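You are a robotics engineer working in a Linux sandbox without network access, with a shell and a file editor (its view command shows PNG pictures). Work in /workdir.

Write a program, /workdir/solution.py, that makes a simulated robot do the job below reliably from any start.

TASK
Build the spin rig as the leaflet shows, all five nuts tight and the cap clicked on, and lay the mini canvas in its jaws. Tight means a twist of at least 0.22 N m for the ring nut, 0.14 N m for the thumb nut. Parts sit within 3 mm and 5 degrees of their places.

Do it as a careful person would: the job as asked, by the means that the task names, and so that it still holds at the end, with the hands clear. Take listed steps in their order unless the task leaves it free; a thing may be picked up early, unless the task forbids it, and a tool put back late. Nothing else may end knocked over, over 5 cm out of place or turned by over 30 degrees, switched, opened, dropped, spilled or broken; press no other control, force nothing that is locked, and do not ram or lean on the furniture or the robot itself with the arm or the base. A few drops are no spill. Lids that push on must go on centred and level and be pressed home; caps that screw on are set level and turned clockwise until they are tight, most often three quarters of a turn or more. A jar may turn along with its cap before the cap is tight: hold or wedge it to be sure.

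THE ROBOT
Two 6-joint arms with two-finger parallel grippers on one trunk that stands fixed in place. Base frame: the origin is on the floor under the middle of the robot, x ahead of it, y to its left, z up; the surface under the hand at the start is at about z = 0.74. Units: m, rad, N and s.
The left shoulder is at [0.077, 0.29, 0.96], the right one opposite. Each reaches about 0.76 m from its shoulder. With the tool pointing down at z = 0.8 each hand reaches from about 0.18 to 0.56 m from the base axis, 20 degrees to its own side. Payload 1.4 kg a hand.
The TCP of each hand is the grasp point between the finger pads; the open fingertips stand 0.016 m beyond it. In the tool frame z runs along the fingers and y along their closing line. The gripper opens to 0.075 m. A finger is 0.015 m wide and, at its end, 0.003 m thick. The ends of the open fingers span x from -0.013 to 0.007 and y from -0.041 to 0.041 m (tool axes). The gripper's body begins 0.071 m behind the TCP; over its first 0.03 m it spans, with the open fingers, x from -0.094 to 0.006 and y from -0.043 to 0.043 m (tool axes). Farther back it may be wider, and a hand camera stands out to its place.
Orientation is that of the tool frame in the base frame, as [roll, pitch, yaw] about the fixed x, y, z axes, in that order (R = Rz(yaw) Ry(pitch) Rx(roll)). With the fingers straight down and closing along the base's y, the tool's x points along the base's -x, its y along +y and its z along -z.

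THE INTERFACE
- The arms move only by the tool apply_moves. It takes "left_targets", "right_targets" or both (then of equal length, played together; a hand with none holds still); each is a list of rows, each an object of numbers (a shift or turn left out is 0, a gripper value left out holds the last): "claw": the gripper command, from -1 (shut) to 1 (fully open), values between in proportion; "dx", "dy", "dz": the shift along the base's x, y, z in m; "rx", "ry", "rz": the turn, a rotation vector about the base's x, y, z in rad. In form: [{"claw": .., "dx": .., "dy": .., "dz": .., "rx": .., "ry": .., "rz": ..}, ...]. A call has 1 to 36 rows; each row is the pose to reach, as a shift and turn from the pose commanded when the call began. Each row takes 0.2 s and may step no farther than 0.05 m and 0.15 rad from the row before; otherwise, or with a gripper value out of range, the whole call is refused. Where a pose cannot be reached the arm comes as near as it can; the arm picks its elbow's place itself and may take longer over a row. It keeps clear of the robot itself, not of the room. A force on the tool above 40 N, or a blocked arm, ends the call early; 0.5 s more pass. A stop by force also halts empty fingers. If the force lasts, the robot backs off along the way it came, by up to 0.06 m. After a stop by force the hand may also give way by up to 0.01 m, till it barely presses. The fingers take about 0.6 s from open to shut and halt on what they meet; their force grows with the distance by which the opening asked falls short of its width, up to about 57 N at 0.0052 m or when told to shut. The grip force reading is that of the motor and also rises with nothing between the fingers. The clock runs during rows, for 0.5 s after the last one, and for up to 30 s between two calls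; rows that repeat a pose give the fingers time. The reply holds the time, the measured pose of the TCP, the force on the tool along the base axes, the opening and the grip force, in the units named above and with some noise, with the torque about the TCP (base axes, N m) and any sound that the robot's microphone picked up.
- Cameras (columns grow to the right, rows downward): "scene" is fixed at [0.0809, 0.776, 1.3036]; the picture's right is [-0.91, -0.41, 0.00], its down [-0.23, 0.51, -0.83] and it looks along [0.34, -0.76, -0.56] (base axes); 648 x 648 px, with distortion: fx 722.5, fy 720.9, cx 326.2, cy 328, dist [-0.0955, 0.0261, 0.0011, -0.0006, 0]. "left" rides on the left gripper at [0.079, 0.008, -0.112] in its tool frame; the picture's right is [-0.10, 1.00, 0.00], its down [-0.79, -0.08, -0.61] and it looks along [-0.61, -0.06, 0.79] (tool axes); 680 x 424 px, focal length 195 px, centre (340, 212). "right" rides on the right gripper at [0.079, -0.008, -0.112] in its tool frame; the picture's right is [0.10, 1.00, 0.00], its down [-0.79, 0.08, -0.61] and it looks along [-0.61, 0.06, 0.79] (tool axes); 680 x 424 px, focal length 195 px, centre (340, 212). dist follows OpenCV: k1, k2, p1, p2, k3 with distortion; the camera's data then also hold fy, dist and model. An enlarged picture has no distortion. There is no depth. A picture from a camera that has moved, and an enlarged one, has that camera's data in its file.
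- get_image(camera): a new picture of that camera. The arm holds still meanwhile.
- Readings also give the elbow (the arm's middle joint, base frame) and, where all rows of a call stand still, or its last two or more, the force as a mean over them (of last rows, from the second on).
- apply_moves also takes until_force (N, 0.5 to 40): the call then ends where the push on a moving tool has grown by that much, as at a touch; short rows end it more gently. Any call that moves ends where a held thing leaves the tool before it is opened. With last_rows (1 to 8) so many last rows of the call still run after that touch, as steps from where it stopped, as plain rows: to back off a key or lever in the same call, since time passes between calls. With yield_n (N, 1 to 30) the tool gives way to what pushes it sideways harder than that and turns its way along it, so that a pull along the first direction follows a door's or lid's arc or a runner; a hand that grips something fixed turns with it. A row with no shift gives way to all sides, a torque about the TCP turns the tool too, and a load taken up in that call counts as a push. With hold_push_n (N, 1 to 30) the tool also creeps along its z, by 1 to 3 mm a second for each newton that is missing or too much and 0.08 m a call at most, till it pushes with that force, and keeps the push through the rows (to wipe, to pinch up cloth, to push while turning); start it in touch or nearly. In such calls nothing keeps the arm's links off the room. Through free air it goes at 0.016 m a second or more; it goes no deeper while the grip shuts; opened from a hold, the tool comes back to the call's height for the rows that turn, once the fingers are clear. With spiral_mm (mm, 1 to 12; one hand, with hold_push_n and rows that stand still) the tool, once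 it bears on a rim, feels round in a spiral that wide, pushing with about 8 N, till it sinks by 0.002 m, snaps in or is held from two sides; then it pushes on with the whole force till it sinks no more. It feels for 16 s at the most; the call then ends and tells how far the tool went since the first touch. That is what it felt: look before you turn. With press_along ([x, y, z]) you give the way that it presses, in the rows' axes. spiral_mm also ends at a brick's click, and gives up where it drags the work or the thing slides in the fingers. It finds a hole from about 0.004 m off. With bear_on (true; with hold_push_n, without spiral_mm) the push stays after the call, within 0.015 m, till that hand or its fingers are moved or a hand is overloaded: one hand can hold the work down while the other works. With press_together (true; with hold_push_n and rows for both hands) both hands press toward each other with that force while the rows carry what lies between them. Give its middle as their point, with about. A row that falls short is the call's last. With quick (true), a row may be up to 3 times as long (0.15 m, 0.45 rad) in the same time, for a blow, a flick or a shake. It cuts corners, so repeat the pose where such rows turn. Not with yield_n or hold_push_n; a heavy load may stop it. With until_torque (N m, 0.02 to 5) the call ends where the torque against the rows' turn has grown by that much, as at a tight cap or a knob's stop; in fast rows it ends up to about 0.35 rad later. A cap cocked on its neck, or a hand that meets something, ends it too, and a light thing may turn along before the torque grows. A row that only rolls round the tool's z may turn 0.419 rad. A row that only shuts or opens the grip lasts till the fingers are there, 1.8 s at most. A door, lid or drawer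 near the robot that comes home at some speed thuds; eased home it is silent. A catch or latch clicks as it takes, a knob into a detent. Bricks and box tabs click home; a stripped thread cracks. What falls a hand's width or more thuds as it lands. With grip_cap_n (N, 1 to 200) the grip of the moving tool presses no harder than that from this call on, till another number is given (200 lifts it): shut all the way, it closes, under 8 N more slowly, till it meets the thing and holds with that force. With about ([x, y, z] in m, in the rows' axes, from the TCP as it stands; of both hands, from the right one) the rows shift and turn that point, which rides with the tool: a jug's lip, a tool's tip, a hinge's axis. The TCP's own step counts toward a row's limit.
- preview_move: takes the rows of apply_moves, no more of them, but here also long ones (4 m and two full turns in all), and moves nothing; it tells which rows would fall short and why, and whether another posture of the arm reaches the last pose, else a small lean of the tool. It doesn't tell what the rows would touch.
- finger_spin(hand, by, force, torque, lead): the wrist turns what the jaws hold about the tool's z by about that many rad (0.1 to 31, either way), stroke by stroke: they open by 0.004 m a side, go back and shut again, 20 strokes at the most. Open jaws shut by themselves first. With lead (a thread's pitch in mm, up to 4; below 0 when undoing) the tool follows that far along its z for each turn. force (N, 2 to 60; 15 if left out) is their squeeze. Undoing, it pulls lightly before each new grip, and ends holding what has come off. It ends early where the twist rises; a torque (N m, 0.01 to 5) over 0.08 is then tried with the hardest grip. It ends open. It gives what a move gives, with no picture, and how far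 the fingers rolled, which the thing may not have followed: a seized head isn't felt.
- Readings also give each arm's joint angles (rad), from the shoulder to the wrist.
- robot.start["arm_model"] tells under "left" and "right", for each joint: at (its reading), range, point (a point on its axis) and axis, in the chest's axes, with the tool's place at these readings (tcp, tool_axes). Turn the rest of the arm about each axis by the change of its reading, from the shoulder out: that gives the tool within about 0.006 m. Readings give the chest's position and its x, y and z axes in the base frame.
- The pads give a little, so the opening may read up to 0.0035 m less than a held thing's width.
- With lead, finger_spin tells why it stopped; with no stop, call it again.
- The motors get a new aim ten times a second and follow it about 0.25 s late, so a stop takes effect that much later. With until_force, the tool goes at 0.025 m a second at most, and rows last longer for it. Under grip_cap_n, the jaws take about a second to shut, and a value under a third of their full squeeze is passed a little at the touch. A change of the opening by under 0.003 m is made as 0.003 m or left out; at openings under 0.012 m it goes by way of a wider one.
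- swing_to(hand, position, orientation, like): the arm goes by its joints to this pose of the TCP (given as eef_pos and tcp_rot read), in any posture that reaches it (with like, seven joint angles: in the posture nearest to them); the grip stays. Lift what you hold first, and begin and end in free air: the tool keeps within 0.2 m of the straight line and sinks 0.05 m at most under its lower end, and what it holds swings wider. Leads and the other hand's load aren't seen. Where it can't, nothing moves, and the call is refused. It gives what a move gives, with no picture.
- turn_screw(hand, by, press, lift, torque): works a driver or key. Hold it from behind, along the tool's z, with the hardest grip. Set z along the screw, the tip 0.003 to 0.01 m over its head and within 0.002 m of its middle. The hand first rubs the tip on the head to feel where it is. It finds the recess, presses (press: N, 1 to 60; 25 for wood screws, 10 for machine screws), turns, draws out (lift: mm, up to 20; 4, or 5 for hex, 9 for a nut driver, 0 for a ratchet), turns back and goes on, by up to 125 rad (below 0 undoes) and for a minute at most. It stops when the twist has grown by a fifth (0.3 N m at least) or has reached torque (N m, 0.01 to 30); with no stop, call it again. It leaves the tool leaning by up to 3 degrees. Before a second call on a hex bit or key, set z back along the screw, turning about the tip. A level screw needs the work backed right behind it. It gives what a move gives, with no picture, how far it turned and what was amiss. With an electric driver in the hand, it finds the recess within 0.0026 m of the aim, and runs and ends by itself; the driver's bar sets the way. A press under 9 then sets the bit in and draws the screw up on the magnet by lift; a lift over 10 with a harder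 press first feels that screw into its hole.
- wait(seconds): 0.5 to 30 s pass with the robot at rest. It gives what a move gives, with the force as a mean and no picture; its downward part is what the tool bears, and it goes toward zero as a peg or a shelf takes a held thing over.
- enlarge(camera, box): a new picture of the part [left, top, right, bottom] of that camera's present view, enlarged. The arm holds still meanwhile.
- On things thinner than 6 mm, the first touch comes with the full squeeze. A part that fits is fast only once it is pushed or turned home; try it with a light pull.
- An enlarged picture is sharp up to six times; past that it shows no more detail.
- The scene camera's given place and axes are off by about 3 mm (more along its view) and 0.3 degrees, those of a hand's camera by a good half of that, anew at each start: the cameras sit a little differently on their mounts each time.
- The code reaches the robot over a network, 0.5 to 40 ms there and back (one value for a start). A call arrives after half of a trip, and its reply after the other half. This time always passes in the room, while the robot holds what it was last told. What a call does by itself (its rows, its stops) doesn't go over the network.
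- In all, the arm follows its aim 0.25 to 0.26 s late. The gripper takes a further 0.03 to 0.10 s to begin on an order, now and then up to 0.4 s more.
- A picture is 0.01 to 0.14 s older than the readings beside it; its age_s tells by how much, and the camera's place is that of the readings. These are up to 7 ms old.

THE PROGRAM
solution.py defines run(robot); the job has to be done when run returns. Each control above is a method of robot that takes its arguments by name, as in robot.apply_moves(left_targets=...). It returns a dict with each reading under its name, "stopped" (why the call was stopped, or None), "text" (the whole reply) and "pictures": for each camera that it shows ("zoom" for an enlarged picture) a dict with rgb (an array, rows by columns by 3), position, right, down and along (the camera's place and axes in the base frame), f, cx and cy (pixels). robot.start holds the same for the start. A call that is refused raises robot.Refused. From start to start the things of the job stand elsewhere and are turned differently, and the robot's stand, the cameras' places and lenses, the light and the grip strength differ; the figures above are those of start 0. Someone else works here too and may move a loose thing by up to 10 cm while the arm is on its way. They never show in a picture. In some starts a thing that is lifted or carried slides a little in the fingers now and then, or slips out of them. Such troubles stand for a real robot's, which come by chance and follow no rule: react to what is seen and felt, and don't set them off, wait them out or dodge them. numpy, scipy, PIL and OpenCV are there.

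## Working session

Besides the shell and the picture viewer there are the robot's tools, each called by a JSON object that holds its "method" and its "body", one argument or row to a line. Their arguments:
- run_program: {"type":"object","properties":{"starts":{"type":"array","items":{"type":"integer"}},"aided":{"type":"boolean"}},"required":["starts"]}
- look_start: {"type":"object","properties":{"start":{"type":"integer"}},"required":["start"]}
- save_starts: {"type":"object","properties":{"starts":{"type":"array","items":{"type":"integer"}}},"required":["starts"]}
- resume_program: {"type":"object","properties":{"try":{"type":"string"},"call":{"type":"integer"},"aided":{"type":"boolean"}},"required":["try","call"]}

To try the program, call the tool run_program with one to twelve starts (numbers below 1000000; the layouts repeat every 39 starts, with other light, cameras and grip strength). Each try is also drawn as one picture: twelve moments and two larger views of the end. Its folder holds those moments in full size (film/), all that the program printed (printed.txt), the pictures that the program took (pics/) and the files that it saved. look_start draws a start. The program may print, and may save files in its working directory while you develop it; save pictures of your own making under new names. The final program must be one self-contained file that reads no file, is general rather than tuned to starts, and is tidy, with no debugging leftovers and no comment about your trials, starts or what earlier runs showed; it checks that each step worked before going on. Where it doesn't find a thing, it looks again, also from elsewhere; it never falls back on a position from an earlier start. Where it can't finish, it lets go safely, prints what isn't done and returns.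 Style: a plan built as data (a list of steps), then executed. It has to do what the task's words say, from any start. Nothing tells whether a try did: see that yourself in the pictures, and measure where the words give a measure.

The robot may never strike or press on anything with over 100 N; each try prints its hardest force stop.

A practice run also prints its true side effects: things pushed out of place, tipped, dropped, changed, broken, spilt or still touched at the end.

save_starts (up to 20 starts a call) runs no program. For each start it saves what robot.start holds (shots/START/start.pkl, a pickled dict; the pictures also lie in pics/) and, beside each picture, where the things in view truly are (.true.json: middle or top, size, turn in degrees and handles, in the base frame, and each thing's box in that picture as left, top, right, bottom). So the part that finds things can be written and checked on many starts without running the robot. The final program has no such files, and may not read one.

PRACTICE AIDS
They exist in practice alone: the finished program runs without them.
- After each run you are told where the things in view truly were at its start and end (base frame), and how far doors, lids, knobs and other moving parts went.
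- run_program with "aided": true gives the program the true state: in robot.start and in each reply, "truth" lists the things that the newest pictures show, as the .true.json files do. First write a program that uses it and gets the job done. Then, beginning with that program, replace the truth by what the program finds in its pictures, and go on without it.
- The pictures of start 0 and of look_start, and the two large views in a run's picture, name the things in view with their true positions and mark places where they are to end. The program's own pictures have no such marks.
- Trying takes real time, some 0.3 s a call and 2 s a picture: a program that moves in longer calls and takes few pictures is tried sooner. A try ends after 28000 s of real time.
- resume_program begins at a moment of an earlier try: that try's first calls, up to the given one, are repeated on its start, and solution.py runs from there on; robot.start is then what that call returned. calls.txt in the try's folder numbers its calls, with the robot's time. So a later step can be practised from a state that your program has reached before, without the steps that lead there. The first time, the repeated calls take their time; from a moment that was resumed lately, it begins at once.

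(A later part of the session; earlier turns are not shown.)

```bash
cd /workdir && cat src/i_find.py src/h_world.py
```

```text
# ---------------------------------------------------------------- finding things anywhere on the table

WHOLE_TABLE = ((0.08, -0.66), (0.98, 0.72))
SURE, LIKELY, PASSABLE = 0.8, 0.76, 0.68
ASKEW = doubts(5, 4, 8, 4)
Guess = namedtuple('Guess', 'merit kind frame')


class Shot:
    """A picture with the pose of its camera and what stood in its way."""

    def __init__(self, world, arm, view):
        self.arm, self.stance, self.view, self.camera = arm, arm.stance(), view, arm.camera.frame()
        self.blockers = world.blockers(arm, [world.one(BOARD)])

    @cached_property
    def open_sight(self):
        """For each pixel, whether it can show the table."""
        rows, columns = np.mgrid[2:self.view.height:4, 2:self.view.width:4]
        rays = self.view.rays(np.c_[columns.ravel(), rows.ravel()])
        depth = (self.camera[2, 3] - TABLE_Z) / np.maximum(-rays @ self.camera[2, :3], 0.1)
        free = unhidden(rays * 0.9 * depth[:, None], [item for item in self.blockers if item[0].ball[1] > 0.02])
        free = cv2.erode(free.reshape(rows.shape).astype(np.uint8), np.ones((3, 3), np.uint8), borderValue=0)
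        return cv2.resize(free.astype(np.float32), (self.view.width, self.view.height))


class Sweep:
    """Lays pictures onto level planes over the table and slides the outlines of shapes across the edges there."""

    def __init__(self, shots, cell, area=WHOLE_TABLE):
        self.shots, self.cell, self.corner = shots, cell, np.array(area[0])
        self.grid = np.stack(np.meshgrid(*[np.arange(a, b, cell) for a, b in zip(*area)], indexing='ij'), axis=-1)
        self.planes, self.responses = {}, {}

    def plane(self, height):
        """The edges at a height above the table, as the cosine and sine of twice their direction."""
        if height not in self.planes:
            total, weights = np.zeros(self.grid.shape, np.float32), np.full(self.grid.shape[:2], 0.1, np.float32)
            points = np.dstack([self.grid, np.full(self.grid.shape[:2], TABLE_Z + height)]).astype(np.float32)
            for shot in self.shots:
                back, rise = inverse(shot.camera).astype(np.float32), shot.camera[2, 3] - TABLE_Z - height
                seen = points @ back[:3, :3].T + back[:3, 3]
                view = shot.view.level(int(np.log2(max(self.cell * shot.view.focal / max(rise, 0.05), 1))))
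                grain = seen[..., 2] / shot.view.focal * np.sqrt(np.sqrt(np.einsum('ijk,ijk->ij', seen, seen)) / max(rise, 0.01))
                weight = sample(shot.open_sight, shot.view.project(seen)) * (seen[..., 2] > 0.03) / (1 + (grain / self.cell) ** 4)
                flat = sample(view.tone, view.project(seen))
                along_x, along_y = cv2.Sobel(flat, -1, 0, 1, scale=1 / 8), cv2.Sobel(flat, -1, 1, 0, scale=1 / 8)
                xx, yy, xy = (np.einsum('ijk,ijk->ij', a, b) for a, b in ((along_x, along_x), (along_y, along_y), (along_x, along_y)))
                share = weight / (xx + yy + 7.0 ** 2)
                total += np.dstack([(xx - yy) * share, 2 * xy * share])
                weights += weight
            self.planes[height] = total / weights[..., None]
        return self.planes[height]

    def response(self, shape, frame):
        """How well the level edges of a shape, standing so over the origin, are met at each place."""
        eye = carry(inverse(frame), (0, 0, 0.6))
        points, ways = shape.edges(eye, self.cell)
        keep = ~shape.hides(eye, points, -0.15 * MM) & (np.abs(ways @ frame[2, :3]) < 0.6)
        points, ways = carry(frame, points[keep]), ways[keep] @ frame[:3, :3].T
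        double = 2 * np.arctan2(ways[:, 0], -ways[:, 1])
        heights = np.round(points[:, 2] / (2 * self.cell)) * 2 * self.cell
        half = int(np.abs(points[:, :2]).max() / self.cell) + 1
        cells = np.round(points[:, :2] / self.cell).astype(int) + half
        total = np.zeros(self.grid.shape[:2], np.float32)
        for height in np.unique(heights):
            for channel, part in enumerate((np.cos(double), np.sin(double))):
                kernel = np.zeros((2 * half + 1,) * 2, np.float32)
                np.add.at(kernel, tuple(cells[heights == height].T), part[heights == height] / len(points))
                total += cv2.filter2D(self.plane(round(height, 4))[..., channel], -1, kernel, borderType=cv2.BORDER_CONSTANT)
        return total

    def vacant(self, things):
        """Which cells are under none of these things."""
        points = np.dstack([self.grid, np.full(self.grid.shape[:2], TABLE_Z)]).reshape(-1, 3)
        free = np.ones(len(points), bool)
        for thing in things:
            if not thing.fitted:
                near = np.linalg.norm(points - thing.middle(), axis=1) < thing.shape.ball[1] + 0.06
                level = points[near] + min(thing.frame()[2, 3] + 0.003 - TABLE_Z, 0.03) * UP
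                free[near] &= thing.shape.distance(carry(inverse(thing.frame()), level)) > 0.004
        return free.reshape(self.grid.shape[:2])

    def best_responses(self, kind, rest):
        """For each cell the best response of a thing that lies in this way, and the turn that gives it."""
        key = kind, rest.tobytes()
        if key not in self.responses:
            span = kind.period if abs(rest[2, 2]) > 0.99 else 2 * np.pi
            notch = (2 if kind.large and kind is not STAND else 3.5) * self.cell / kind.shape.ball[1]
            yaws = np.linspace(0, span, max(int(span / notch), 1), endpoint=False)
            best, best_yaw = np.full(self.grid.shape[:2], -1, np.float32), np.zeros(self.grid.shape[:2], np.float32)
            for yaw in yaws[np.cos(yaws) > 0.8] if kind is STAND else yaws:
                response = self.response(kind.shape, upright(0, 0, 0, yaw) @ rest)
                best_yaw[response > best] = yaw
                best = np.maximum(best, response)
            self.responses[key] = best, best_yaw
        return self.responses[key]

    def guesses(self, kind, rest, count, vacant):
        """The likeliest places of a thing that lies on the table in this way."""
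        best, best_yaw = self.best_responses(kind, rest)
        if kind is STAND:
            vacant = vacant & (self.grid[..., 0] > 0.45) & (np.abs(self.grid[..., 1]) < 0.33)
        else:
            vacant = vacant & (np.linalg.norm(np.abs(self.grid) - SHOULDERS['left'][:2], axis=2) < 0.77)
        found, best = [], best * vacant
        for _ in range(count):
            cell = np.unravel_index(best.argmax(), best.shape)
            found.append(Guess(best[cell], kind, upright(*self.grid[cell], TABLE_Z, best_yaw[cell]) @ rest))
            best[np.sum((self.grid - self.grid[cell]) ** 2, axis=2) < min(0.8 * kind.shape.ball[1], 0.04) ** 2] = -1
        return [guess for guess in found if guess.merit > 0.06]


def tint(shots, shape, frame):
    """The colour of a thing against the table round it: its red, its blue and its brightness, as logarithms."""
    skin = shape.skin(max(shape.ball[1] / 12, 1.5 * MM))
    angles, radii = np.linspace(0, 2 * np.pi, 48), shape.ball[1] + np.tile((0.015, 0.015, 0.09), 16)
    around = carry(frame, shape.ball[0]) * (1, 1, 0) + np.c_[radii * np.cos(angles), radii * np.sin(angles), np.full(48, TABLE_Z)]
    tints = []
    for shot in shots:
        back = inverse(shot.camera)
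        colours = []
        for seen, own in ((carry(back @ frame, skin), -0.3 * MM), (carry(back, around), 0)):
            seen = seen[shot.view.holds(shot.view.project(seen)) & (seen[:, 2] > 0.03)]
            seen = seen[unhidden(seen, [(shape, back @ frame, own)] + shot.blockers)]
            if len(seen) > 5:
                logs = np.log(sample(shot.view.rgb, shot.view.project(seen)[None])[0] + 10.0)
                colours.append(np.median(np.c_[logs[:, 0] - logs[:, 1], logs[:, 2] - logs[:, 1], logs[:, 1]], axis=0))
        if len(colours) == 2:
            tints.append(colours[0] - colours[1])
    return np.median(tints, axis=0) if tints else np.zeros(3)


def polish(shots, guess, sigma, rng):
    """Fits a guess to the pictures that show it best: its pose, the share of its edges that are met, and those pictures."""
    shape, sights = guess.kind.shape, []
    for shot in shots:
        frame = inverse(shot.camera) @ guess.frame
        if frame[2, 3] > 0.05 and (shape.ball[1] > 0.1 or shot.view.holds(shot.view.project(frame[:3, 3]))):
            term = Term(shot.view, shape, frame, [item for item in shot.blockers if may_cover(shape, frame, *item[:2])])
            sights.append((len(visible_edges(term)[0]), term, shot))
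    sights = [sight for sight in sorted(sights, key=lambda sight: -sight[0])[:3] if sight[0] >= 14]
    if not sights:
        return guess.frame, 0.0, []
    _, terms, shots = zip(*sights)
    slopes = np.vstack([block_diag(shot.camera[:3, :3].T, shot.camera[:3, :3].T) for shot in shots])
    cov = slopes * sigma ** 2 @ slopes.T + np.diag(np.tile(doubts(0.9, 0.9, 0.15, 0.15) ** 2, len(terms)))
    start = None
    if shape.ball[1] > 0.07 or sigma[3] > 5 * DEG:
        start = cov[:, :6] @ np.linalg.solve(cov[:6, :6], search_edges(terms[0], cov[:6, :6], rng, 400))
    fit = fit_edges(terms, cov, ((0, 4), (0, 3), (0, 2), (0, 2)), start)
    change = sigma ** 2 * (slopes.T @ np.linalg.solve(cov, fit.steps.ravel()))
    return nudged(guess.frame, change), fit.support @ fit.counts / max(fit.counts.sum(), 1), shots


def colour_misfit(colour, tints):
    """How badly the tints of a thing go with the colour that it should have."""
    red, blue, bright = tints
    excess = {'any': [0], 'grey': [0.08 - blue, red - 0.05], 'white': [0.03 - blue, -0.5 * bright],
              'dark': [0.5 * (bright + 0.35), -blue, red - 0.15], 'blue': [0.25 - blue], 'red': [0.3 - red, -0.3 - blue],
              'yellow': [blue + 0.1, red - 0.35, 0.3 * (-0.7 - bright)], 'bronze': [0.08 - red, blue + 0.03, red - 0.5]}[colour]
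    return 1.5 * np.sum(np.maximum(excess, 0))


def overlap(a, frame_a, b, frame_b, floor=0.0):
    """Whether two shapes cannot both be there, on a floor that is this high above the table."""
    if length(carry(frame_a, a.ball[0]) - carry(frame_b, b.ball[0])) > a.ball[1] + b.ball[1]:
        return False
    if a.ball[1] > b.ball[1]:
        return overlap(b, frame_b, a, frame_a, floor)
    points = carry(frame_a, a.skin(0.004))
    shadow = points * (1, 1, 0) + (TABLE_Z + floor + 0.003) * UP
    return any(np.mean(b.distance(carry(inverse(frame_b), spots)) < 0.001) > 0.25 for spots in (points, shadow))


def candidates(sweep, kind, rests, vacant, rng, askew=False):
    """Guesses of where things of a kind lie, perhaps askew on something, each fitted to the pictures and rated anew."""
    for rest in rests:
        for guess in sweep.guesses(kind, rest, kind.count + 6, vacant):
            starts, sigma = [guess.frame], kind.doubts_at(guess.frame, 5)
            if kind is STAND:
                starts, sigma = [guess.frame @ pose((0, y, 0)) for y in (-0.1, 0, 0.1)], np.array([0.012, 0.04, 0, 0, 0, 0.05])
            elif kind in BARS:
                starts = [guess.frame @ pose((x, 0, 0)) for x in (-0.025, -0.012, 0, 0.012, 0.025)]
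            for start in starts:
                frame, support, shots = polish(sweep.shots, guess._replace(frame=start), sigma, rng)
                if askew and 0.25 < support < WELL_SEEN:
                    tilted = polish(sweep.shots, guess._replace(frame=shifted(frame, 0.003 * UP)), ASKEW, rng)
                    frame, support, shots = tilted if tilted[1] > max(support + 0.15, 0.7) else (frame, support, shots)
                oddness = colour_misfit(kind.colour, tint(shots, kind.shape, frame)) + 0.05 * (frame[2, 2] < 0.5)
                yield Guess(support + 0.4 * guess.merit - oddness, kind, frame)


def share_out(things, guesses, least):
    """Gives things one place each, so that the merits of their guesses add up to the most."""
    places = []
    for guess in sorted(guesses, key=lambda guess: -guess.merit):
        rivals = next((rivals for rivals in places if overlap(guess.kind.shape, guess.frame, rivals[0].kind.shape, rivals[0].frame)), None)
        if rivals:
            rivals.append(guess)
        else:
            places.append([guess])
    offers = [[next((guess for guess in rivals if guess.kind is thing.kind), Guess(least, None, None)) for rivals in places] for thing in things]
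    merits = np.reshape([guess.merit for row in offers for guess in row], (len(things), len(places)))
    for row, column in zip(*linear_sum_assignment(merits, maximize=True)):
        if offers[row][column].kind:
            things[row].found(offers[row][column].frame)


def census(world, shots, wanted, least, area=WHOLE_TABLE, fallen=False):
    """Looks in the shots for the wanted things, the large ones first, and takes the likeliest places for theirs.

    Fallen things may lie on their sides, and on the plate of the base.
    """
    def is_free(guess):
        return not any(overlap(guess.kind.shape, guess.frame, other.shape, other.frame(), fallen * other.fitted * PLATE_TOP * MM)
                       for other in there if other.kind.large or not guess.kind.large)
    for cell, large in ((0.006, True), (0.002, False)):
        sweep, guesses = Sweep(shots, cell, area), True
        on_plate = np.abs(np.linalg.norm(sweep.grid - world.one(BASE).frame()[:2, 3], axis=2) - 0.054) < 0.028
        while guesses:
            missing = [thing for thing in wanted if not thing.known and thing.kind.large == large]
            there = [thing for thing in world.things if thing.known and thing.kind is not BOARD and not any(map(thing.rides_on, missing))]
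            vacant, guesses = sweep.vacant(there), []
            for kind in dict.fromkeys(thing.kind for thing in missing):
                guesses += candidates(sweep, kind, kind.usual + kind.fallen * fallen, vacant, world.rng, fallen and kind in APT_TO_LEAN)
                if fallen and not large:
                    guesses += candidates(sweep, kind, kind.on_plate, vacant & on_plate, world.rng)
            guesses = [guess for guess in guesses if guess.merit > least and is_free(guess)]
            share_out(missing, guesses, least)


def find_supports(world, shots):
    """Finds the board by the washers that lie on it, and takes the riser to be under the canvas."""
    board, riser, canvas = world.one(BOARD), world.one(RISER), world.one(CANVAS)
    if canvas.known and not riser.known:
        riser.found(upright(*canvas.frame()[:2, 3]))
    places = np.array([thing.middle()[:2] for thing in world.things if thing.known and thing.kind.on_rib(thing.frame())])
    if not board.known and len(places):
        sweep = Sweep(shots, 0.003, (places.min(axis=0) - 0.2, places.max(axis=0) + 0.2))
        near = np.linalg.norm(sweep.grid - np.median(places, axis=0), axis=2) < 0.09

        def rating(guess):
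            on_board = carry(inverse(guess.frame), np.c_[places, np.zeros(len(places))])
            return guess.merit + 0.2 * np.sum((np.abs(on_board[:, :1] - RIBS * MM).min(axis=1) < 0.014) & (np.abs(on_board[:, 1]) < 0.025))
        board.found(max(candidates(sweep, BOARD, BOARD.usual, near, world.rng), key=rating).frame)
# ---------------------------------------------------------------- the scene as it is known

ROUNDS = ((1, 4), (1, 3), (0, 3), (0, 2), (0, 2))
SEEN, WELL_SEEN = 0.5, 0.75
FEW_POINTS = 30
PLAY_ON_SEAT = {LOWER_BAR: doubts(0.15, 0.05, 0.05, 0.3), UPPER_BAR: doubts(0.15, 0.05, 0.05, 0.5), JAW: doubts(0.2, 0.1, 0.3, 1.1)}
Sighting = namedtuple('Sighting', 'terms slopes cov fit support count')


def shape_doubt(term):
    """How far a fit may be off because edges are blurred and the shape is not quite true, mostly along the line of sight."""
    along = np.r_[term.frame[:3, 3], 0, 0, 0] * (0.001 + 0.04 * MM / term.shape.ball[1])
    return np.diag(doubts(0.06, 0.06, 0.1, 0.1) ** 2) + np.outer(along, along)


class Thing(Body):
    def __init__(self, belief, kind):
        super().__init__(belief, kind.shape, None, np.eye(4), np.zeros(6))
        self.kind, self.known, self.fitted = kind, False, kind is BASE
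        self.seat, self.screwed, self.tight, self.balked = None, 0.0, False, False

    def found(self, frame):
        """Takes it to lie about there, on the table or on what it came on."""
        self.put(None, frame, self.kind.doubts_at(frame, 5))
        self.known = True

    def lose(self):
        """Keeps where it was last seen as the place to search from."""
        self.put(None, self.frame(), np.zeros(6))
        self.known, self.fitted = False, self.kind is BASE

    def mount(self, carrier, seat, sigma):
        """Takes it to be a part of the rig, with this pose on its carrier."""
        self.put(carrier, carrier.frame() @ seat, sigma)
        self.known, self.fitted, self.seat = True, True, seat

    def stir(self, sigma):
        """Allows for a fitted part having moved about its seat."""
        self.local = nudged(self.seat, 0.7 * gap(self.local, self.seat))
        self.belief.fade(self.slot, 0.7, sigma)

    def has_fallen(self):
        return self.frame()[2, 2] < 0.5

    def rides_on(self, carrier):
        return self.parent is carrier or (isinstance(self.parent, Thing) and self.parent.rides_on(carrier))

    @contextmanager
    def turned(self, angle):
        """For a while, supposes it turned about its own axis."""
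        local, self.local = self.local, self.local @ upright(0, 0, 0, angle)
        yield
        self.local = local

    def middle(self):
        return carry(self.frame(), self.shape.ball[0])


class World:
    """Both arms and all things, and the means to check them against pictures."""

    def __init__(self, robot):
        self.robot, self.belief, self.rng = robot, Belief(), np.random.default_rng(0)
        self.arms = [Arm(robot, side, self.belief) for side in SHOULDERS]
        self.arms[0].partner, self.arms[1].partner = self.arms[::-1]
        self.things = [Thing(self.belief, kind) for kind in KIT + FURNITURE for _ in range(kind.count)]
        self.gauges = {kind.shape: Gauge(self.belief, kind.shape) for kind in KIT + FURNITURE}
        self.spared, self.base_slid = [], False

    @contextmanager
    def sparing(self, shape, frame):
        """For a while, supposes this room to be taken."""
        self.spared.append((shape, frame, 0.0))
        yield
        self.spared.pop()

    def all(self, kind):
        return [thing for thing in self.things if thing.kind is kind]

    def one(self, kind):
        return self.all(kind)[0]

    def rotor(self):
        hub = self.one(HUB)
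        return [thing for thing in self.things if thing.fitted and (thing is hub or thing.rides_on(hub))]

    def loosen_rotor(self, yaw, tilt):
        """Allows for the hub having turned and rocked by about so many degrees, and for the play of what is on it."""
        for part in self.rotor():
            if part.kind is HUB:
                part.seat = upright(0, 0, HUB_SEAT * MM, yaw_of(part.local))
                part.stir(doubts(0.1 + 0.2 * tilt, 0.05 + 0.2 * tilt, tilt, yaw))
            elif part.kind is JAW or part.kind in BARS and not self.one(RING_NUT).tight:
                part.stir(PLAY_ON_SEAT[part.kind])
            elif part.kind is UPPER_BAR:
                part.doubt(doubts(0.03, 0, 0.02, 0.15))

    def settle_rotor(self):
        """Takes the rotor to stand level on its bearing, as it does when no hand bears on it."""
        hub, base = self.one(HUB), self.one(BASE)
        if hub.fitted:
            hub.mount(base, upright(0, 0, HUB_SEAT * MM, yaw_of(hub.local)), doubts(0.4, 0.2, 0.5, 4))

    def robot_solids(self, arm):
        """The shapes of an arm but for its camera, with their poses."""
        frames, tool = link_frames(arm.side, arm.joints()), arm.frame()
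        solids = [(shape, frames[link]) for link, shape in ARM_LINKS.items()] + [(PALM, tool)]
        return solids + [(shapes[sign], finger.frame()) for sign, finger in arm.fingers.items()
                         for shapes in (FINGERS, FINGER_ROOTS)]

    def blockers(self, arm, but=()):
        """All that may hide something from this arm's camera, but for the bodies named."""
        other, back = arm.partner, inverse(arm.camera.frame())
        own = [body.shape for body in but if body.parent is arm]
        solids = [(shape, frame, 1.0 * MM) for shape, frame in self.robot_solids(arm)[2:] if shape not in own]
        solids += [(shape, frame, 6 * MM) for shape, frame in self.robot_solids(other) + [(CAMERA_STALK, other.frame()), (PLATFORM, np.eye(4))]]
        solids += [(thing.shape, thing.frame(), -0.2 * MM if thing.kind in (BOARD, RISER, BASE) else 0.3 * MM)
                   for thing in self.things if thing.known and thing not in but]
        return [(shape, back @ frame, margin) for shape, frame, margin in solids]

    def sight(self, arm, views, bodies, rounds=ROUNDS, draws=700):
        """Fits bodies to pictures that this arm has just taken, without yet believing the outcome."""
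        back, blockers = inverse(arm.camera.frame()), self.blockers(arm, bodies)
        terms, slopes = [], []
        for body in bodies:
            frame, slope = back @ body.frame(), self.belief.slopes(arm.camera, body)
            if body.shape in self.gauges:
                slope[:3, self.gauges[body.shape].slot] = frame[:3, 3:]
                frame[:3, 3] *= 1 + self.gauges[body.shape].share
            near = [item for item in blockers if may_cover(body.shape, frame, *item[:2])]
            terms += [Term(view, body.shape, frame, near) for view in views]
            slopes += [slope] * len(views)
        slopes = np.vstack(slopes)
        cov = slopes @ self.belief.cov @ slopes.T + block_diag(*[
            np.tile(shape_doubt(term), (len(views), len(views))) for term in terms[::len(views)]])
        fit = fit_edges(terms, cov, rounds, search_all(terms, cov, len(views), self.rng, draws) if draws else None)
        counts = fit.counts.reshape(len(bodies), -1).sum(axis=1)
        support = (fit.support * fit.counts).reshape(len(bodies), -1).sum(axis=1) / np.maximum(counts, 1)
        return Sighting(terms, slopes, cov, fit, dict(zip(bodies, support)), dict(zip(bodies, counts)))

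    def believe(self, sighting, least=SEEN, but=()):
        """Takes in the fits of those bodies that were well seen, and tells which these are."""
        seen = [body for body, support in sighting.support.items() if support > least and sighting.count[body] >= 12 and body not in but]
        sound = np.repeat([body in seen for body in sighting.support], len(sighting.terms) // len(sighting.support))
        self.belief.absorb(sighting.slopes, sighting.cov, block_diag(*sighting.fit.information * sound[:, None, None]),
                           (sighting.fit.pull * sound[:, None]).ravel())
        return seen

    def doubtful(self, sighting, things):
        """Those of the things that were in sight but did not fit well."""
        return [thing for thing in things if sighting.count[thing] >= FEW_POINTS and sighting.support[thing] < WELL_SEEN]

    def refit(self, arm, view, thing, frames, sigma):
        """Fits a thing as it is thought to lie, or afresh from one of some poses if that is clearly better. Tells how well it fits."""
        def trial():
            sighting = self.sight(arm, [view], [thing])
            return sighting.support[thing] * min(sighting.count[thing] / FEW_POINTS, 1), sighting, thing.local, self.belief.cov.copy()
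        trials = [trial()]
        for frame in itertools.takewhile(lambda _: trials[-1][0] < 0.9, frames):
            thing.put(thing.parent, frame, sigma)
            trials.append(trial())
        best, needed = max(trials, key=lambda trial: trial[0]), np.interp(trials[0][0], (0.3, 0.9), (0.58, 0.97))
        support, sighting, thing.local, self.belief.cov = best if best[0] > needed else trials[0]
        self.believe(sighting)
        LOG('  REFIT' if best[0] > needed else '  kept', thing.kind.name, np.round([trial[0] for trial in trials], 2).tolist(), gap(thing.local, trials[0][2]) * ([1000] * 3 + [57.3] * 3))
        return support
```

```bash
cd /workdir && cat src/l_grasp.py src/p_fetch.py src/p_room.py
```

```text
# ---------------------------------------------------------------- choosing grasps

PAD_POINT = 0.011
FAIR_COST, BEARABLE_COST = 2.5, 4.0
PITCHES = (0, 10, -10, 20, -20, 30, -30, 38, 45, 51)
DIPS = np.array([0, 4, 8, 12, 17]) * DEG
Choice = namedtuple('Choice', 'cost arm grasp index', defaults=[0])


class Grasp(namedtuple('Grasp', 'tool width force cost dip', defaults=[0.0])):
    """The pose of the tool on a part. Fingers that cannot come in level dip against it, and tilt it by as much when they shut."""

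    @property
    def hover(self):
        """How far above its seat the part is let go, for the fingertips to stay free."""
        return max(1.5 * MM - carry(self.tool, FINGERTIP)[:, 2].min(), 0)


def pinches(width, tip, x=0.0, azimuths=(0,), force=40, cost=0.0, pitches=PITCHES, pitch_cost=0.7):
    """Grasps from above, this many mm wide, with the fingertips reaching down to tip mm over the part's foot."""
    grasps = []
    for azimuth, pitch in itertools.product(azimuths, np.multiply(pitches, DEG)):
        height = tip * MM + 0.005 * np.cos(pitch) + 0.0055 * abs(np.sin(pitch))
        tool = backed(hand_pose((x * MM, 0, height), azimuth * DEG, pitch), PAD_POINT)
        grasps.append(Grasp(tool, width * MM, force, cost + pitch_cost * abs(pitch + 4 * DEG)))
    return grasps


def bar_pinches(places):
    return [grasp for x in places for grasp in pinches(30, 2, x, (0, 180), 55, x / 150)]


def washer_pinches(width):
    return pinches(width, -2) + pinches(width, 1, cost=0.3)


def dipped(tool, dip):
    """A tool that lies about level, with its fingers turned downward by dip."""
    return nudged(tool, np.r_[0, 0, 0, dip * unit(np.cross(UP, tool[:3, 2]))])


def corner_grips():
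    """Grasps of the canvas by the faces of its frame at a corner; those of one dip stand together."""
    return [Grasp(dipped(hand_pose((-0.0635, -0.0635, 0.008), heading * DEG, np.pi / 2) @ upright(0, 0, 0, flip * DEG), dip),
                  0.016, 25, 4 * dip + abs(heading - 45) / 200, dip)
            for dip in DIPS for heading in range(-15, 106, 15) for flip in (-90, 90)]


GRASPS = {
    CANVAS: corner_grips(),
    WASHER: washer_pinches(32), CAGE: washer_pinches(32), WIDE_WASHER: washer_pinches(40),
    BUSH: pinches(14, 20), SLEEVE: pinches(46, 14, force=30), HUB: pinches(21.2, 20),
    LOWER_BAR: bar_pinches((24, 55)), UPPER_BAR: bar_pinches((33, 58)),
    RING_NUT: pinches(36, 2.5), THUMB_NUT: pinches(19.6, 2.5), CAP: pinches(18, 2.0, force=55, pitch_cost=2.5),
    JAW: pinches(22, 11, -21, [180]) + pinches(21.5, 11, -20.75, (90, -90), cost=0.4) + pinches(22, 11, -21, cost=0.7),
}


def righting_grasps(kind, width, x, z):
    """Grasps of a fallen part at one of its points, across the axis about which it fell. The best come from toward its top."""
    grasps = []
    for frame in kind.fallen:
        point, heading = carry(frame, (x * MM, 0, z * MM)), np.arctan2(frame[1, 2], frame[0, 2]) / DEG
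        for grasp in pinches(width, max(point[2] / MM - 7, 1.5), 0, (heading, heading + 180)):
            tool = inverse(frame) @ pose(point * (1, 1, 0)) @ grasp.tool
            pitch = wrap(np.arctan2(-tool[2, 0], -tool[2, 2]) - 10 * DEG, np.pi if kind in REVERSIBLE else 2 * np.pi)
            grasps.append(grasp._replace(tool=tool, cost=4 * max(abs(pitch) - 45 * DEG, 0)))
    return grasps


RIGHTING_GRASPS = {kind: righting_grasps(kind, *place) for kind, *place in (
    (BUSH, 14, 0, 19), (SLEEVE, 46, 0, 17), (HUB, 21.2, 0, 26), (RING_NUT, 36, 0, 6), (THUMB_NUT, 19.6, 0, 5.5), (CAP, 18, 0, 5),
    (JAW, 21.7, -20.75, 19))}


def grasps_of(thing):
    return RIGHTING_GRASPS.get(thing.kind, []) if thing.has_fallen() else GRASPS[thing.kind]


def spins(kind):
    """The turns about its axis after which a thing offers the same grasps."""
    step = 15 * DEG if kind is HUB or not kind.period else kind.period
    return np.array([upright(0, 0, 0, yaw) for yaw in np.arange(0, 2 * np.pi - 0.01, step)])


def strain(arm, joints):
    """How awkward postures are; infinite where they cannot be taken."""
    leeway = arm.leeway(joints)
    cost = 0.03 / (np.maximum(leeway, 0) + 0.02) + 0.5 * np.maximum(1.0 - joints[..., 2], 0) + 0.04 * joints[..., 5] ** 2
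    return np.where(leeway > 0.03, cost, np.inf)


def rate(arm, stations, opening, solids):
    """The cost of taking the hand to each of many poses; stations holds them and the poses on the way there."""
    joints = arm.joints_for(stations)
    costs, least = strain(arm, joints).max(axis=0), np.full(joints.shape[1], AMPLE)
    for cameras in stations[:3] @ arm.camera.local:
        sight_lines = np.linspace(stations[0, :, :3, 3], cameras[:, :3, 3], 12)
        costs[PLATFORM.distance(sight_lines.reshape(-1, 3)).reshape(12, -1).min(axis=0) < 0.008] += BEARABLE_COST
    for postures in joints:
        open_to = np.isfinite(costs) & (least > 0)
        if open_to.any():
            least[open_to] = np.minimum(least[open_to], hand_room(arm, postures[open_to], opening, solids))
    return np.where(least > 0, costs + 0.002 / (np.abs(least) + 0.002), np.inf)


def rate_grasps(arm, frames, grasps, solids, lift, hovering=False):
    """For each grasp and each pose of a thing, the cost of holding it there and of lifting it this far."""
    costs = np.full((len(grasps), len(frames)), np.inf)
    for width in {grasp.width for grasp in grasps}:
        rows = [i for i, grasp in enumerate(grasps) if grasp.width == width]
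        tools = np.vstack([raised(frames @ grasps[i].tool, hovering * grasps[i].hover) for i in rows])
        stations = np.array([tools, backed(tools, STANDOFF / 2), backed(tools, STANDOFF), raised(tools, lift)])
        costs[rows] = rate(arm, stations, width + 2 * FINGER_GAP, solids).reshape(len(rows), -1)
    return costs


def hidden_from(world, thing, eyes):
    """From which of these places a bar or the canvas hides the middle of a thing."""
    back = pose(-thing.middle())
    blockers = [(other.shape, back @ other.frame(), 0.002) for other in world.things
                if other.known and other is not thing and other.kind in BARS + (CANVAS,)]
    return ~unhidden(carry(back, eyes.reshape(-1, 3)), blockers).reshape(eyes.shape[:-1])


def rate_picks(world, arm, thing, grasps):
    """For each grasp of a thing where it lies the least cost, and the grasp turned as it has to be for that."""
    turns = spins(thing.kind)
    costs = rate_grasps(arm, thing.frame() @ turns, grasps, obstacles(world, arm), STANDOFF if thing.kind.large else 0.015)
    tools = thing.frame() @ turns[None] @ np.array([grasp.tool for grasp in grasps])[:, None]
    costs += 0.12 * np.minimum(np.abs(arm.joints_for(backed(tools, STANDOFF)) - arm.joints()).max(axis=2), 1.5)
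    costs += BEARABLE_COST * hidden_from(world, thing, (backed(tools, STANDOFF / 2) @ arm.camera.local)[..., :3, 3])
    return [Choice(row.min() + grasp.cost, arm, grasp._replace(tool=turns[row.argmin()] @ grasp.tool))
            for grasp, row in zip(grasps, costs)]


def rate_places(world, arm, thing, grasps, goals, lift):
    """For each grasp and each goal of a thing, the cost of setting it down there."""
    flat = goals.reshape(-1, 4, 4)
    costs = rate_grasps(arm, flat, grasps, obstacles(world, arm, [thing]), lift, True)
    loose = obstacles(world, arm, [thing] + [other for other in world.things if other.fitted])
    costs += np.where(room([Mover(thing.shape, flat, 0.006, 0.0)], loose, False) > 0.004, 0, np.inf)
    return costs.reshape((len(grasps),) + goals.shape[:-2])


def best_pick(world, thing, onward, arms):
    """The best way to take a thing; onward tells for each arm what each of its grasps will cost afterwards."""
    choices, grasps = [], grasps_of(thing)
    for arm in arms:
        useful = np.flatnonzero(np.isfinite(onward[arm]))
        if len(useful):
            picks = rate_picks(world, arm, thing, [grasps[i] for i in useful])
            choices += [pick._replace(cost=pick.cost + onward[arm][i], index=i) for i, pick in zip(useful, picks) if pick.cost < np.inf]
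    return min(choices, key=lambda choice: choice.cost, default=None)
# ---------------------------------------------------------------- getting a part into the right hand

STAGING_COST, DIP_COST = 1.5, 7.0
ROTOR_DISC = Shape().drum(130, 52, 106)
Seat = namedtuple('Seat', 'carrier frames')
Seat.__doc__ = 'A place on the rig: the kind of part that carries it, and the poses that fill it, in the axes of that part.'
Errand = namedtuple('Errand', 'cost thing choice onward angle spots', defaults=[None, None, None, 0.0, None])
Errand.__doc__ = 'How to take a thing after turning the rotor by angle; spots are places to set it down on first, and their costs.'
NO_WAY = Errand(np.inf)


def open_seats(world, step):
    taken = [thing.frame()[:3, 3] for thing in world.all(step.kind) if thing.fitted]
    return [seat for seat in step.seats
            if all(length(carry(world.one(seat.carrier).frame(), seat.frames[0, :3, 3]) - place) > 0.009 for place in taken)]


def rate_seats(world, arm, thing, step, grasps):
    """For each grasp, open seat and pose on it, the cost of fitting the thing so."""
    goals = np.array([world.one(seat.carrier).frame() @ seat.frames for seat in open_seats(world, step)])
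    return rate_places(world, arm, thing, grasps, raised(goals, step.rest), step.catches[0] + ABOVE_ENTRY)


def rate_fitting(world, thing, step, angle):
    """For each arm and grasp, the least cost of fitting the thing with the rotor turned so."""
    with world.one(HUB).turned(angle):
        costs = {arm: rate_seats(world, arm, thing, step, GRASPS[thing.kind]).min(axis=(1, 2)) for arm in world.arms}
    if thing.kind is CANVAS:
        return {arm: np.tile((cost.reshape(len(DIPS), -1) + DIP_COST * DIPS[:, None]).min(axis=0), len(DIPS)) for arm, cost in costs.items()}
    return costs


def errand_for(world, thing, onward, angle=0.0, spots=None):
    with world.one(HUB).turned(angle):
        choice = best_pick(world, thing, onward, world.arms)
    return Errand(choice.cost + turning_cost(angle), thing, choice, onward, angle, spots) if choice else NO_WAY


def cheapest(errands, enough):
    """The first of the errands that costs no more than enough, else the cheapest."""
    best = NO_WAY
    for errand in errands:
        best = errand if errand.cost < best.cost else best
        if best.cost <= enough:
            break
    return best


def free_spots(world, thing, count):
    """Poses on the table with room round them, as near as may be to where both arms work well. The canvas goes back on its block."""
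    if thing.kind is CANVAS:
        return np.array([[world.one(RISER).frame() @ upright(0, 0, 0, yaw) @ CANVAS.usual[0] for yaw in np.arange(24) * NOTCH]])
    spots = np.array([(x, y, TABLE_Z + 0.004) for x in np.arange(0.23, 0.5, 0.015) for y in np.arange(-0.48, 0.49, 0.015)])
    radius = 0.04 if thing.kind.large else thing.shape.ball[1]
    clear = np.linalg.norm(spots[:, :2] - world.one(BASE).frame()[:2, 3], axis=1) - 0.13
    for other in world.things:
        if other.known and other is not thing and not other.fitted:
            level = spots + (other.frame()[2, 3] - TABLE_Z) * UP
            clear = np.minimum(clear, other.shape.distance(carry(inverse(other.frame()), level)))
    reaches = np.linalg.norm(spots[:, None, :2] - np.array(list(SHOULDERS.values()))[:, :2], axis=2)
    costs = reaches.max(axis=1) - 3 * np.minimum(clear - radius, 0.04) + 0.5 * np.abs(spots[:, 0] - 0.33)
    costs[clear < radius + 0.015] = np.inf
    chosen = []
    while len(chosen) < count and (costs.min() < np.inf or not chosen):
        chosen.append(spots[costs.argmin()])
        costs[np.linalg.norm(spots - chosen[-1], axis=1) < 0.07] = np.inf
    return np.array([[upright(x, y, TABLE_Z, yaw) for yaw in np.arange(12) * 2 * NOTCH] for x, y, _ in chosen])


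def stagings(world, thing, onward, turns):
    """Errands that take a thing to a place from which it can go on, whichever way the rotor stands."""
    grasps, spots = GRASPS[thing.kind], free_spots(world, thing, 8)
    with world.sparing(ROTOR_DISC, world.one(BASE).frame()):
        holding = {arm: rate_places(world, arm, thing, grasps, spots, STANDOFF) for arm in world.arms}
    own = np.array([grasp.cost for grasp in grasps])
    after = np.min([(holding[arm] + (onward[arm] + own)[:, None, None]).min(axis=0) for arm in world.arms], axis=0)
    if len(spins(thing.kind)) > 4:
        after[:] = after.min(axis=1, keepdims=True)
    totals = {arm: (holding[arm] + after).min(axis=(1, 2)) + STAGING_COST for arm in world.arms}
    return (errand_for(world, thing, totals, angle, (spots, after)) for angle in turns)


def leanings(kind, grasp):
    """How a grasp stands to the table when its thing does so upright, or leaning; it costs much where it may then topple."""
    skin, axis = kind.shape.skin(0.004), unit(grasp.tool[:3, 1] * (1, 1, 0))
    half = (skin @ np.cross(axis, UP)).max()
    safe = min(0.6 * np.arctan2(half, kind.shape.ball[0][2]), np.arcsin(min(0.012 / half, 1)))
    shares = (0, 0.5, -0.5, 1, -1) + (1.5, -1.5, 2.5, -2.5, 4, -4) * (kind in RIGHTING_GRASPS)
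    for share, flip in itertools.product(shares, (0, np.pi) if kind in REVERSIBLE else (0,)):
        rotation = turn((flip + share * safe) * axis)
        yield grasp._replace(tool=pose(-(skin @ rotation[2]).min() * UP, rotation) @ grasp.tool, cost=3 * abs(share))


def best_landing(world, arm, spots, extra):
    """The best pose in which to set the held thing down on one of the spots, which cost this much extra, and how high to let go."""
    thing, least, landing = arm.held, np.inf, None
    for grasp in [as_held(arm)] if thing.kind is CANVAS else leanings(thing.kind, as_held(arm)):
        if grasp.cost + np.min(extra) < least:
            costs = rate_places(world, arm, thing, [grasp], spots, STANDOFF)[0] + extra + grasp.cost
            if costs.min() < least:
                least, landing = costs.min(), (spots.reshape(-1, 4, 4)[costs.argmin()] @ grasp.tool @ thing.local, grasp.hover)
    if landing is None:
        raise NoRoom('there is no place to set the %s down' % thing.kind.name)
    LOG('set down', landing[0][:3, 3] * 1000, least, angle_between(landing[0][:3, 2], UP) / DEG)
    return landing


def set_down(world, arm, spots, extra=0.0):
    """Sets the held thing down in the best of these poses."""
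    thing, (goal, hover) = arm.held, best_landing(world, arm, spots, extra)

    def tool(height):
        return raised(goal, height) @ inverse(thing.local)
    go_before(world, arm, tool(0.04))
    watch_held(world, arm)
    if length(gap(tool(0.04), arm.frame())[3:]) > 12 * DEG:
        raise Trouble('the %s has turned in the fingers' % thing.kind.name)
    glide(arm, tool(hover + 0.008), 0.008)
    glide(arm, tool(hover - 0.003), 0.003, free=False)
    place = upright(*thing.middle()[:2], spots[0, 0, 2, 3], yaw_of(thing.frame()))
    let_go(arm)
    thing.found(place)
    inspect(world, arm, thing)


def carry_out(world, errand):
    return pick(world, errand.thing, errand.choice, errand.onward).arm


def loose_things(world, kind):
    """The things of a kind that lie about, as far as they are known."""
    loose = [thing for thing in world.all(kind) if not thing.fitted]
    if not any(thing.known for thing in loose):
        seek(world, loose[:1], PASSABLE)
    if not any(thing.known for thing in loose):
        raise Trouble('no %s was found' % kind.name)
    return [thing for thing in loose if thing.known]


def anyhow(world, thing):
    """What each grasp of a thing costs afterwards, when any will do."""
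    return {arm: np.zeros(len(grasps_of(thing))) for arm in world.arms}


def best_errand(world, step):
    """The best way to fetch a part for the step: straight, after a turn of the rotor, or by way of another place."""
    loose = loose_things(world, step.kind)
    things = [thing for thing in loose if not thing.has_fallen()]
    turns = free_turns(world) if world.one(HUB).fitted else [0.0]
    turns = [angle for angle in turns if abs(angle) < 3.5 * NOTCH or round(angle / NOTCH) % 2 == 0]
    if not things:
        spots = [free_spots(world, loose[0], 8)]
        return cheapest((errand_for(world, loose[0], anyhow(world, loose[0]), angle, spots) for angle in turns), BEARABLE_COST)
    fitting = lru_cache(None)(lambda angle: rate_fitting(world, things[0], step, angle))
    best = cheapest((cheapest([errand_for(world, thing, fitting(angle), angle) for thing in things], 0) for angle in turns), FAIR_COST)
    LOG('direct', best.cost, best.angle / DEG)
    if best.cost > BEARABLE_COST and step.kind is not CANVAS:
        onward = {arm: np.min([fitting(angle)[arm] + turning_cost(angle) for angle in turns], axis=0) for arm in world.arms}
        staged = (errand for thing in things for errand in stagings(world, thing, onward, turns[:7]))
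        best = cheapest(itertools.chain([best], staged), BEARABLE_COST)
        LOG('staged', best.cost, best.angle / DEG)
    return best


def fetch(world, step):
    """Takes a part for the step with a hand that can fit it, and tells that arm. Parts that stay out of reach are looked for anew."""
    for arm in world.arms:
        if arm.held:
            watch_held(world, arm)
            return arm
    for _ in range(6):
        errand = best_errand(world, step)
        if errand is NO_WAY:
            break
        if errand.angle:
            turn_rotor(world, errand.angle)
        elif errand.spots:
            set_down(world, carry_out(world, errand), *errand.spots)
        else:
            return carry_out(world, errand)
    if world.arms[0].caution < 0.3:
        for thing in loose_things(world, step.kind):
            thing.lose()
    raise NoRoom('the %s cannot be brought to its seat' % step.kind.name)


def best_mating(world, arm, step):
    """Chooses the seat for the held part."""
    seats, costs = open_seats(world, step), rate_seats(world, arm, arm.held, step, [as_held(arm)])[0]
    LOG('place cost', costs.min())
    if costs.min() == np.inf:
        raise NoRoom('the %s cannot be fitted as it is held' % step.kind.name)
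    seat, way = np.unravel_index(costs.argmin(), costs.shape)
    return Mating(world, arm, world.one(seats[seat].carrier), seats[seat].frames[way], step.catches)


def best_laying(world, arm, step):
    """Chooses how the held canvas comes down: as level as the arm can hold it, else with its far side first."""
    hub, grasp, options = world.one(HUB), as_held(arm), []
    ahead = unit(grasp.tool[:3, 2] * (1, 1, 0))
    for seat, dip in itertools.product(step.seats[0].frames, np.arange(0, 19, 2) * DEG):
        tilted = seat @ pose(0.075 * np.abs(ahead).max() * np.sin(dip) * UP, turn(dip * np.cross(UP, ahead)))
        cost = rate_places(world, arm, arm.held, [grasp], (hub.frame() @ tilted)[None], step.catches[0] + ABOVE_ENTRY)[0, 0]
        options.append((cost + 0.6 * DIP_COST * dip, seat, tilted))
    cost, seat, tilted = min(options, key=lambda option: option[0])
    LOG('lay cost', cost, angle_between(UP, tilted[:3, 2]) / DEG)
    if cost == np.inf:
        raise NoRoom('the canvas cannot be laid as it is held')
    return Mating(world, arm, hub, tilted, step.catches), seat
# ---------------------------------------------------------------- making room for the rig

COLUMN = Shape().drum(80, 0, 10).drum(29, 10, 60).drum(11, 60, 92)
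ROTOR_CROSS = Shape().block(-130, 130, -17, 17, 52, 106).block(-17, 17, -130, 130, 52, 106)
COLLAR_GRASPS = pinches(36, 14, 0, range(0, 360, 15), 55)
CLEAR_OF_PLATFORM, MOST_SLIDE = 0.315, 0.036


def move_aside(world, shape, frames):
    """Moves those small parts aside that this shape, in most of these poses, would put out of the hands' reach."""
    for thing in world.things:
        if thing.known and not thing.fitted and thing.kind in GRASPS and not thing.kind.large and not thing.has_fallen():
            onward, later = anyhow(world, thing), []
            for frame in frames:
                with world.sparing(shape, frame):
                    later.append(errand_for(world, thing, onward).cost)
            if np.median(later) > max(BEARABLE_COST, errand_for(world, thing, onward).cost + 1):
                errand = cheapest(stagings(world, thing, onward, [0.0]), 0)
                LOG('make room', thing.kind.name, later, errand.cost)
                if errand.cost < min(later) + STAGING_COST:
                    set_down(world, carry_out(world, errand), *errand.spots)


def best_slide(world):
    """The shift that takes the base so far from the robot that the bars can turn past its platform."""
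    base = world.one(BASE)
    lack = CLEAR_OF_PLATFORM - base.frame()[0, 3]
    if lack <= 0 or world.base_slid:
        return np.zeros(3)
    shifts = np.array([(x, y, 0) for x in np.arange(0, 0.04, 0.005) for y in np.arange(-0.03, 0.031, 0.005) if np.hypot(x, y) < MOST_SLIDE])
    solids = [(thing.shape, thing.frame(), 0.0) for thing in world.things if thing.known and thing is not base]
    free = room([Mover(base.shape, np.array([shifted(base.frame(), shift) for shift in shifts]), 0.008, 0.0)], solids, False)
    return shifts[np.argmax(np.minimum(shifts[:, 0], lack + 0.008) + 2 * np.minimum(free, 0.012) + 0.1 * free - 0.05 * np.abs(shifts[:, 1]))]


def slide_base(world, shift):
    """Takes the base by its collar and slides it."""
    base, choices = world.one(BASE), []
    for arm in world.arms:
        costs = (rate_grasps(arm, base.frame()[None], COLLAR_GRASPS, obstacles(world, arm), STANDOFF)
                 + rate_grasps(arm, shifted(base.frame(), shift)[None], COLLAR_GRASPS, obstacles(world, arm, [base]), STANDOFF))
        choices += [Choice(cost + grasp.cost, arm, grasp) for cost, grasp in zip(costs[:, 0], COLLAR_GRASPS)]
    cost, arm, grasp, _ = min(choices, key=lambda choice: choice.cost)
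    LOG('slide base', shift * 1000, arm.side, cost)
    if cost < np.inf:
        stand_before(world, arm, base, grasp)
        grip(world, arm, base, grasp)
        before, world.base_slid, aim, slid = arm.frame(), True, np.zeros(3), np.zeros(3)
        for _ in range(2):
            aim += shift - slid
            glide(arm, shifted(before, aim + 0.004 * UP), 0.004, free=False)
            slid = gap(arm.frame(), before)[:3] * (1, 1, 0)
            LOG('  slid', gap(arm.frame(), before) * ([1000] * 3 + [57.3] * 3), arm.force)
        glide(arm, shifted(before, 0.95 * slid), 0.004, free=False)
        base.local = shifted(base.local, 0.95 * slid)
        base.doubt(doubts(4, 0, 0, 0))
        let_go(arm)
        inspect(world, arm, base)
        LOG('  base at', base.frame()[:3, 3] * 1000)


def make_room_for_column(world, step):
    move_aside(world, COLUMN, [shifted(world.one(BASE).frame(), best_slide(world))])
    if best_slide(world).any():
        slide_base(world, best_slide(world))


def make_room_for_rotor(world, step):
    move_aside(world, ROTOR_CROSS, [world.one(HUB).frame() @ upright(0, 0, -HUB_SEAT * MM, yaw * DEG) for yaw in (0, 30, 60)])
```

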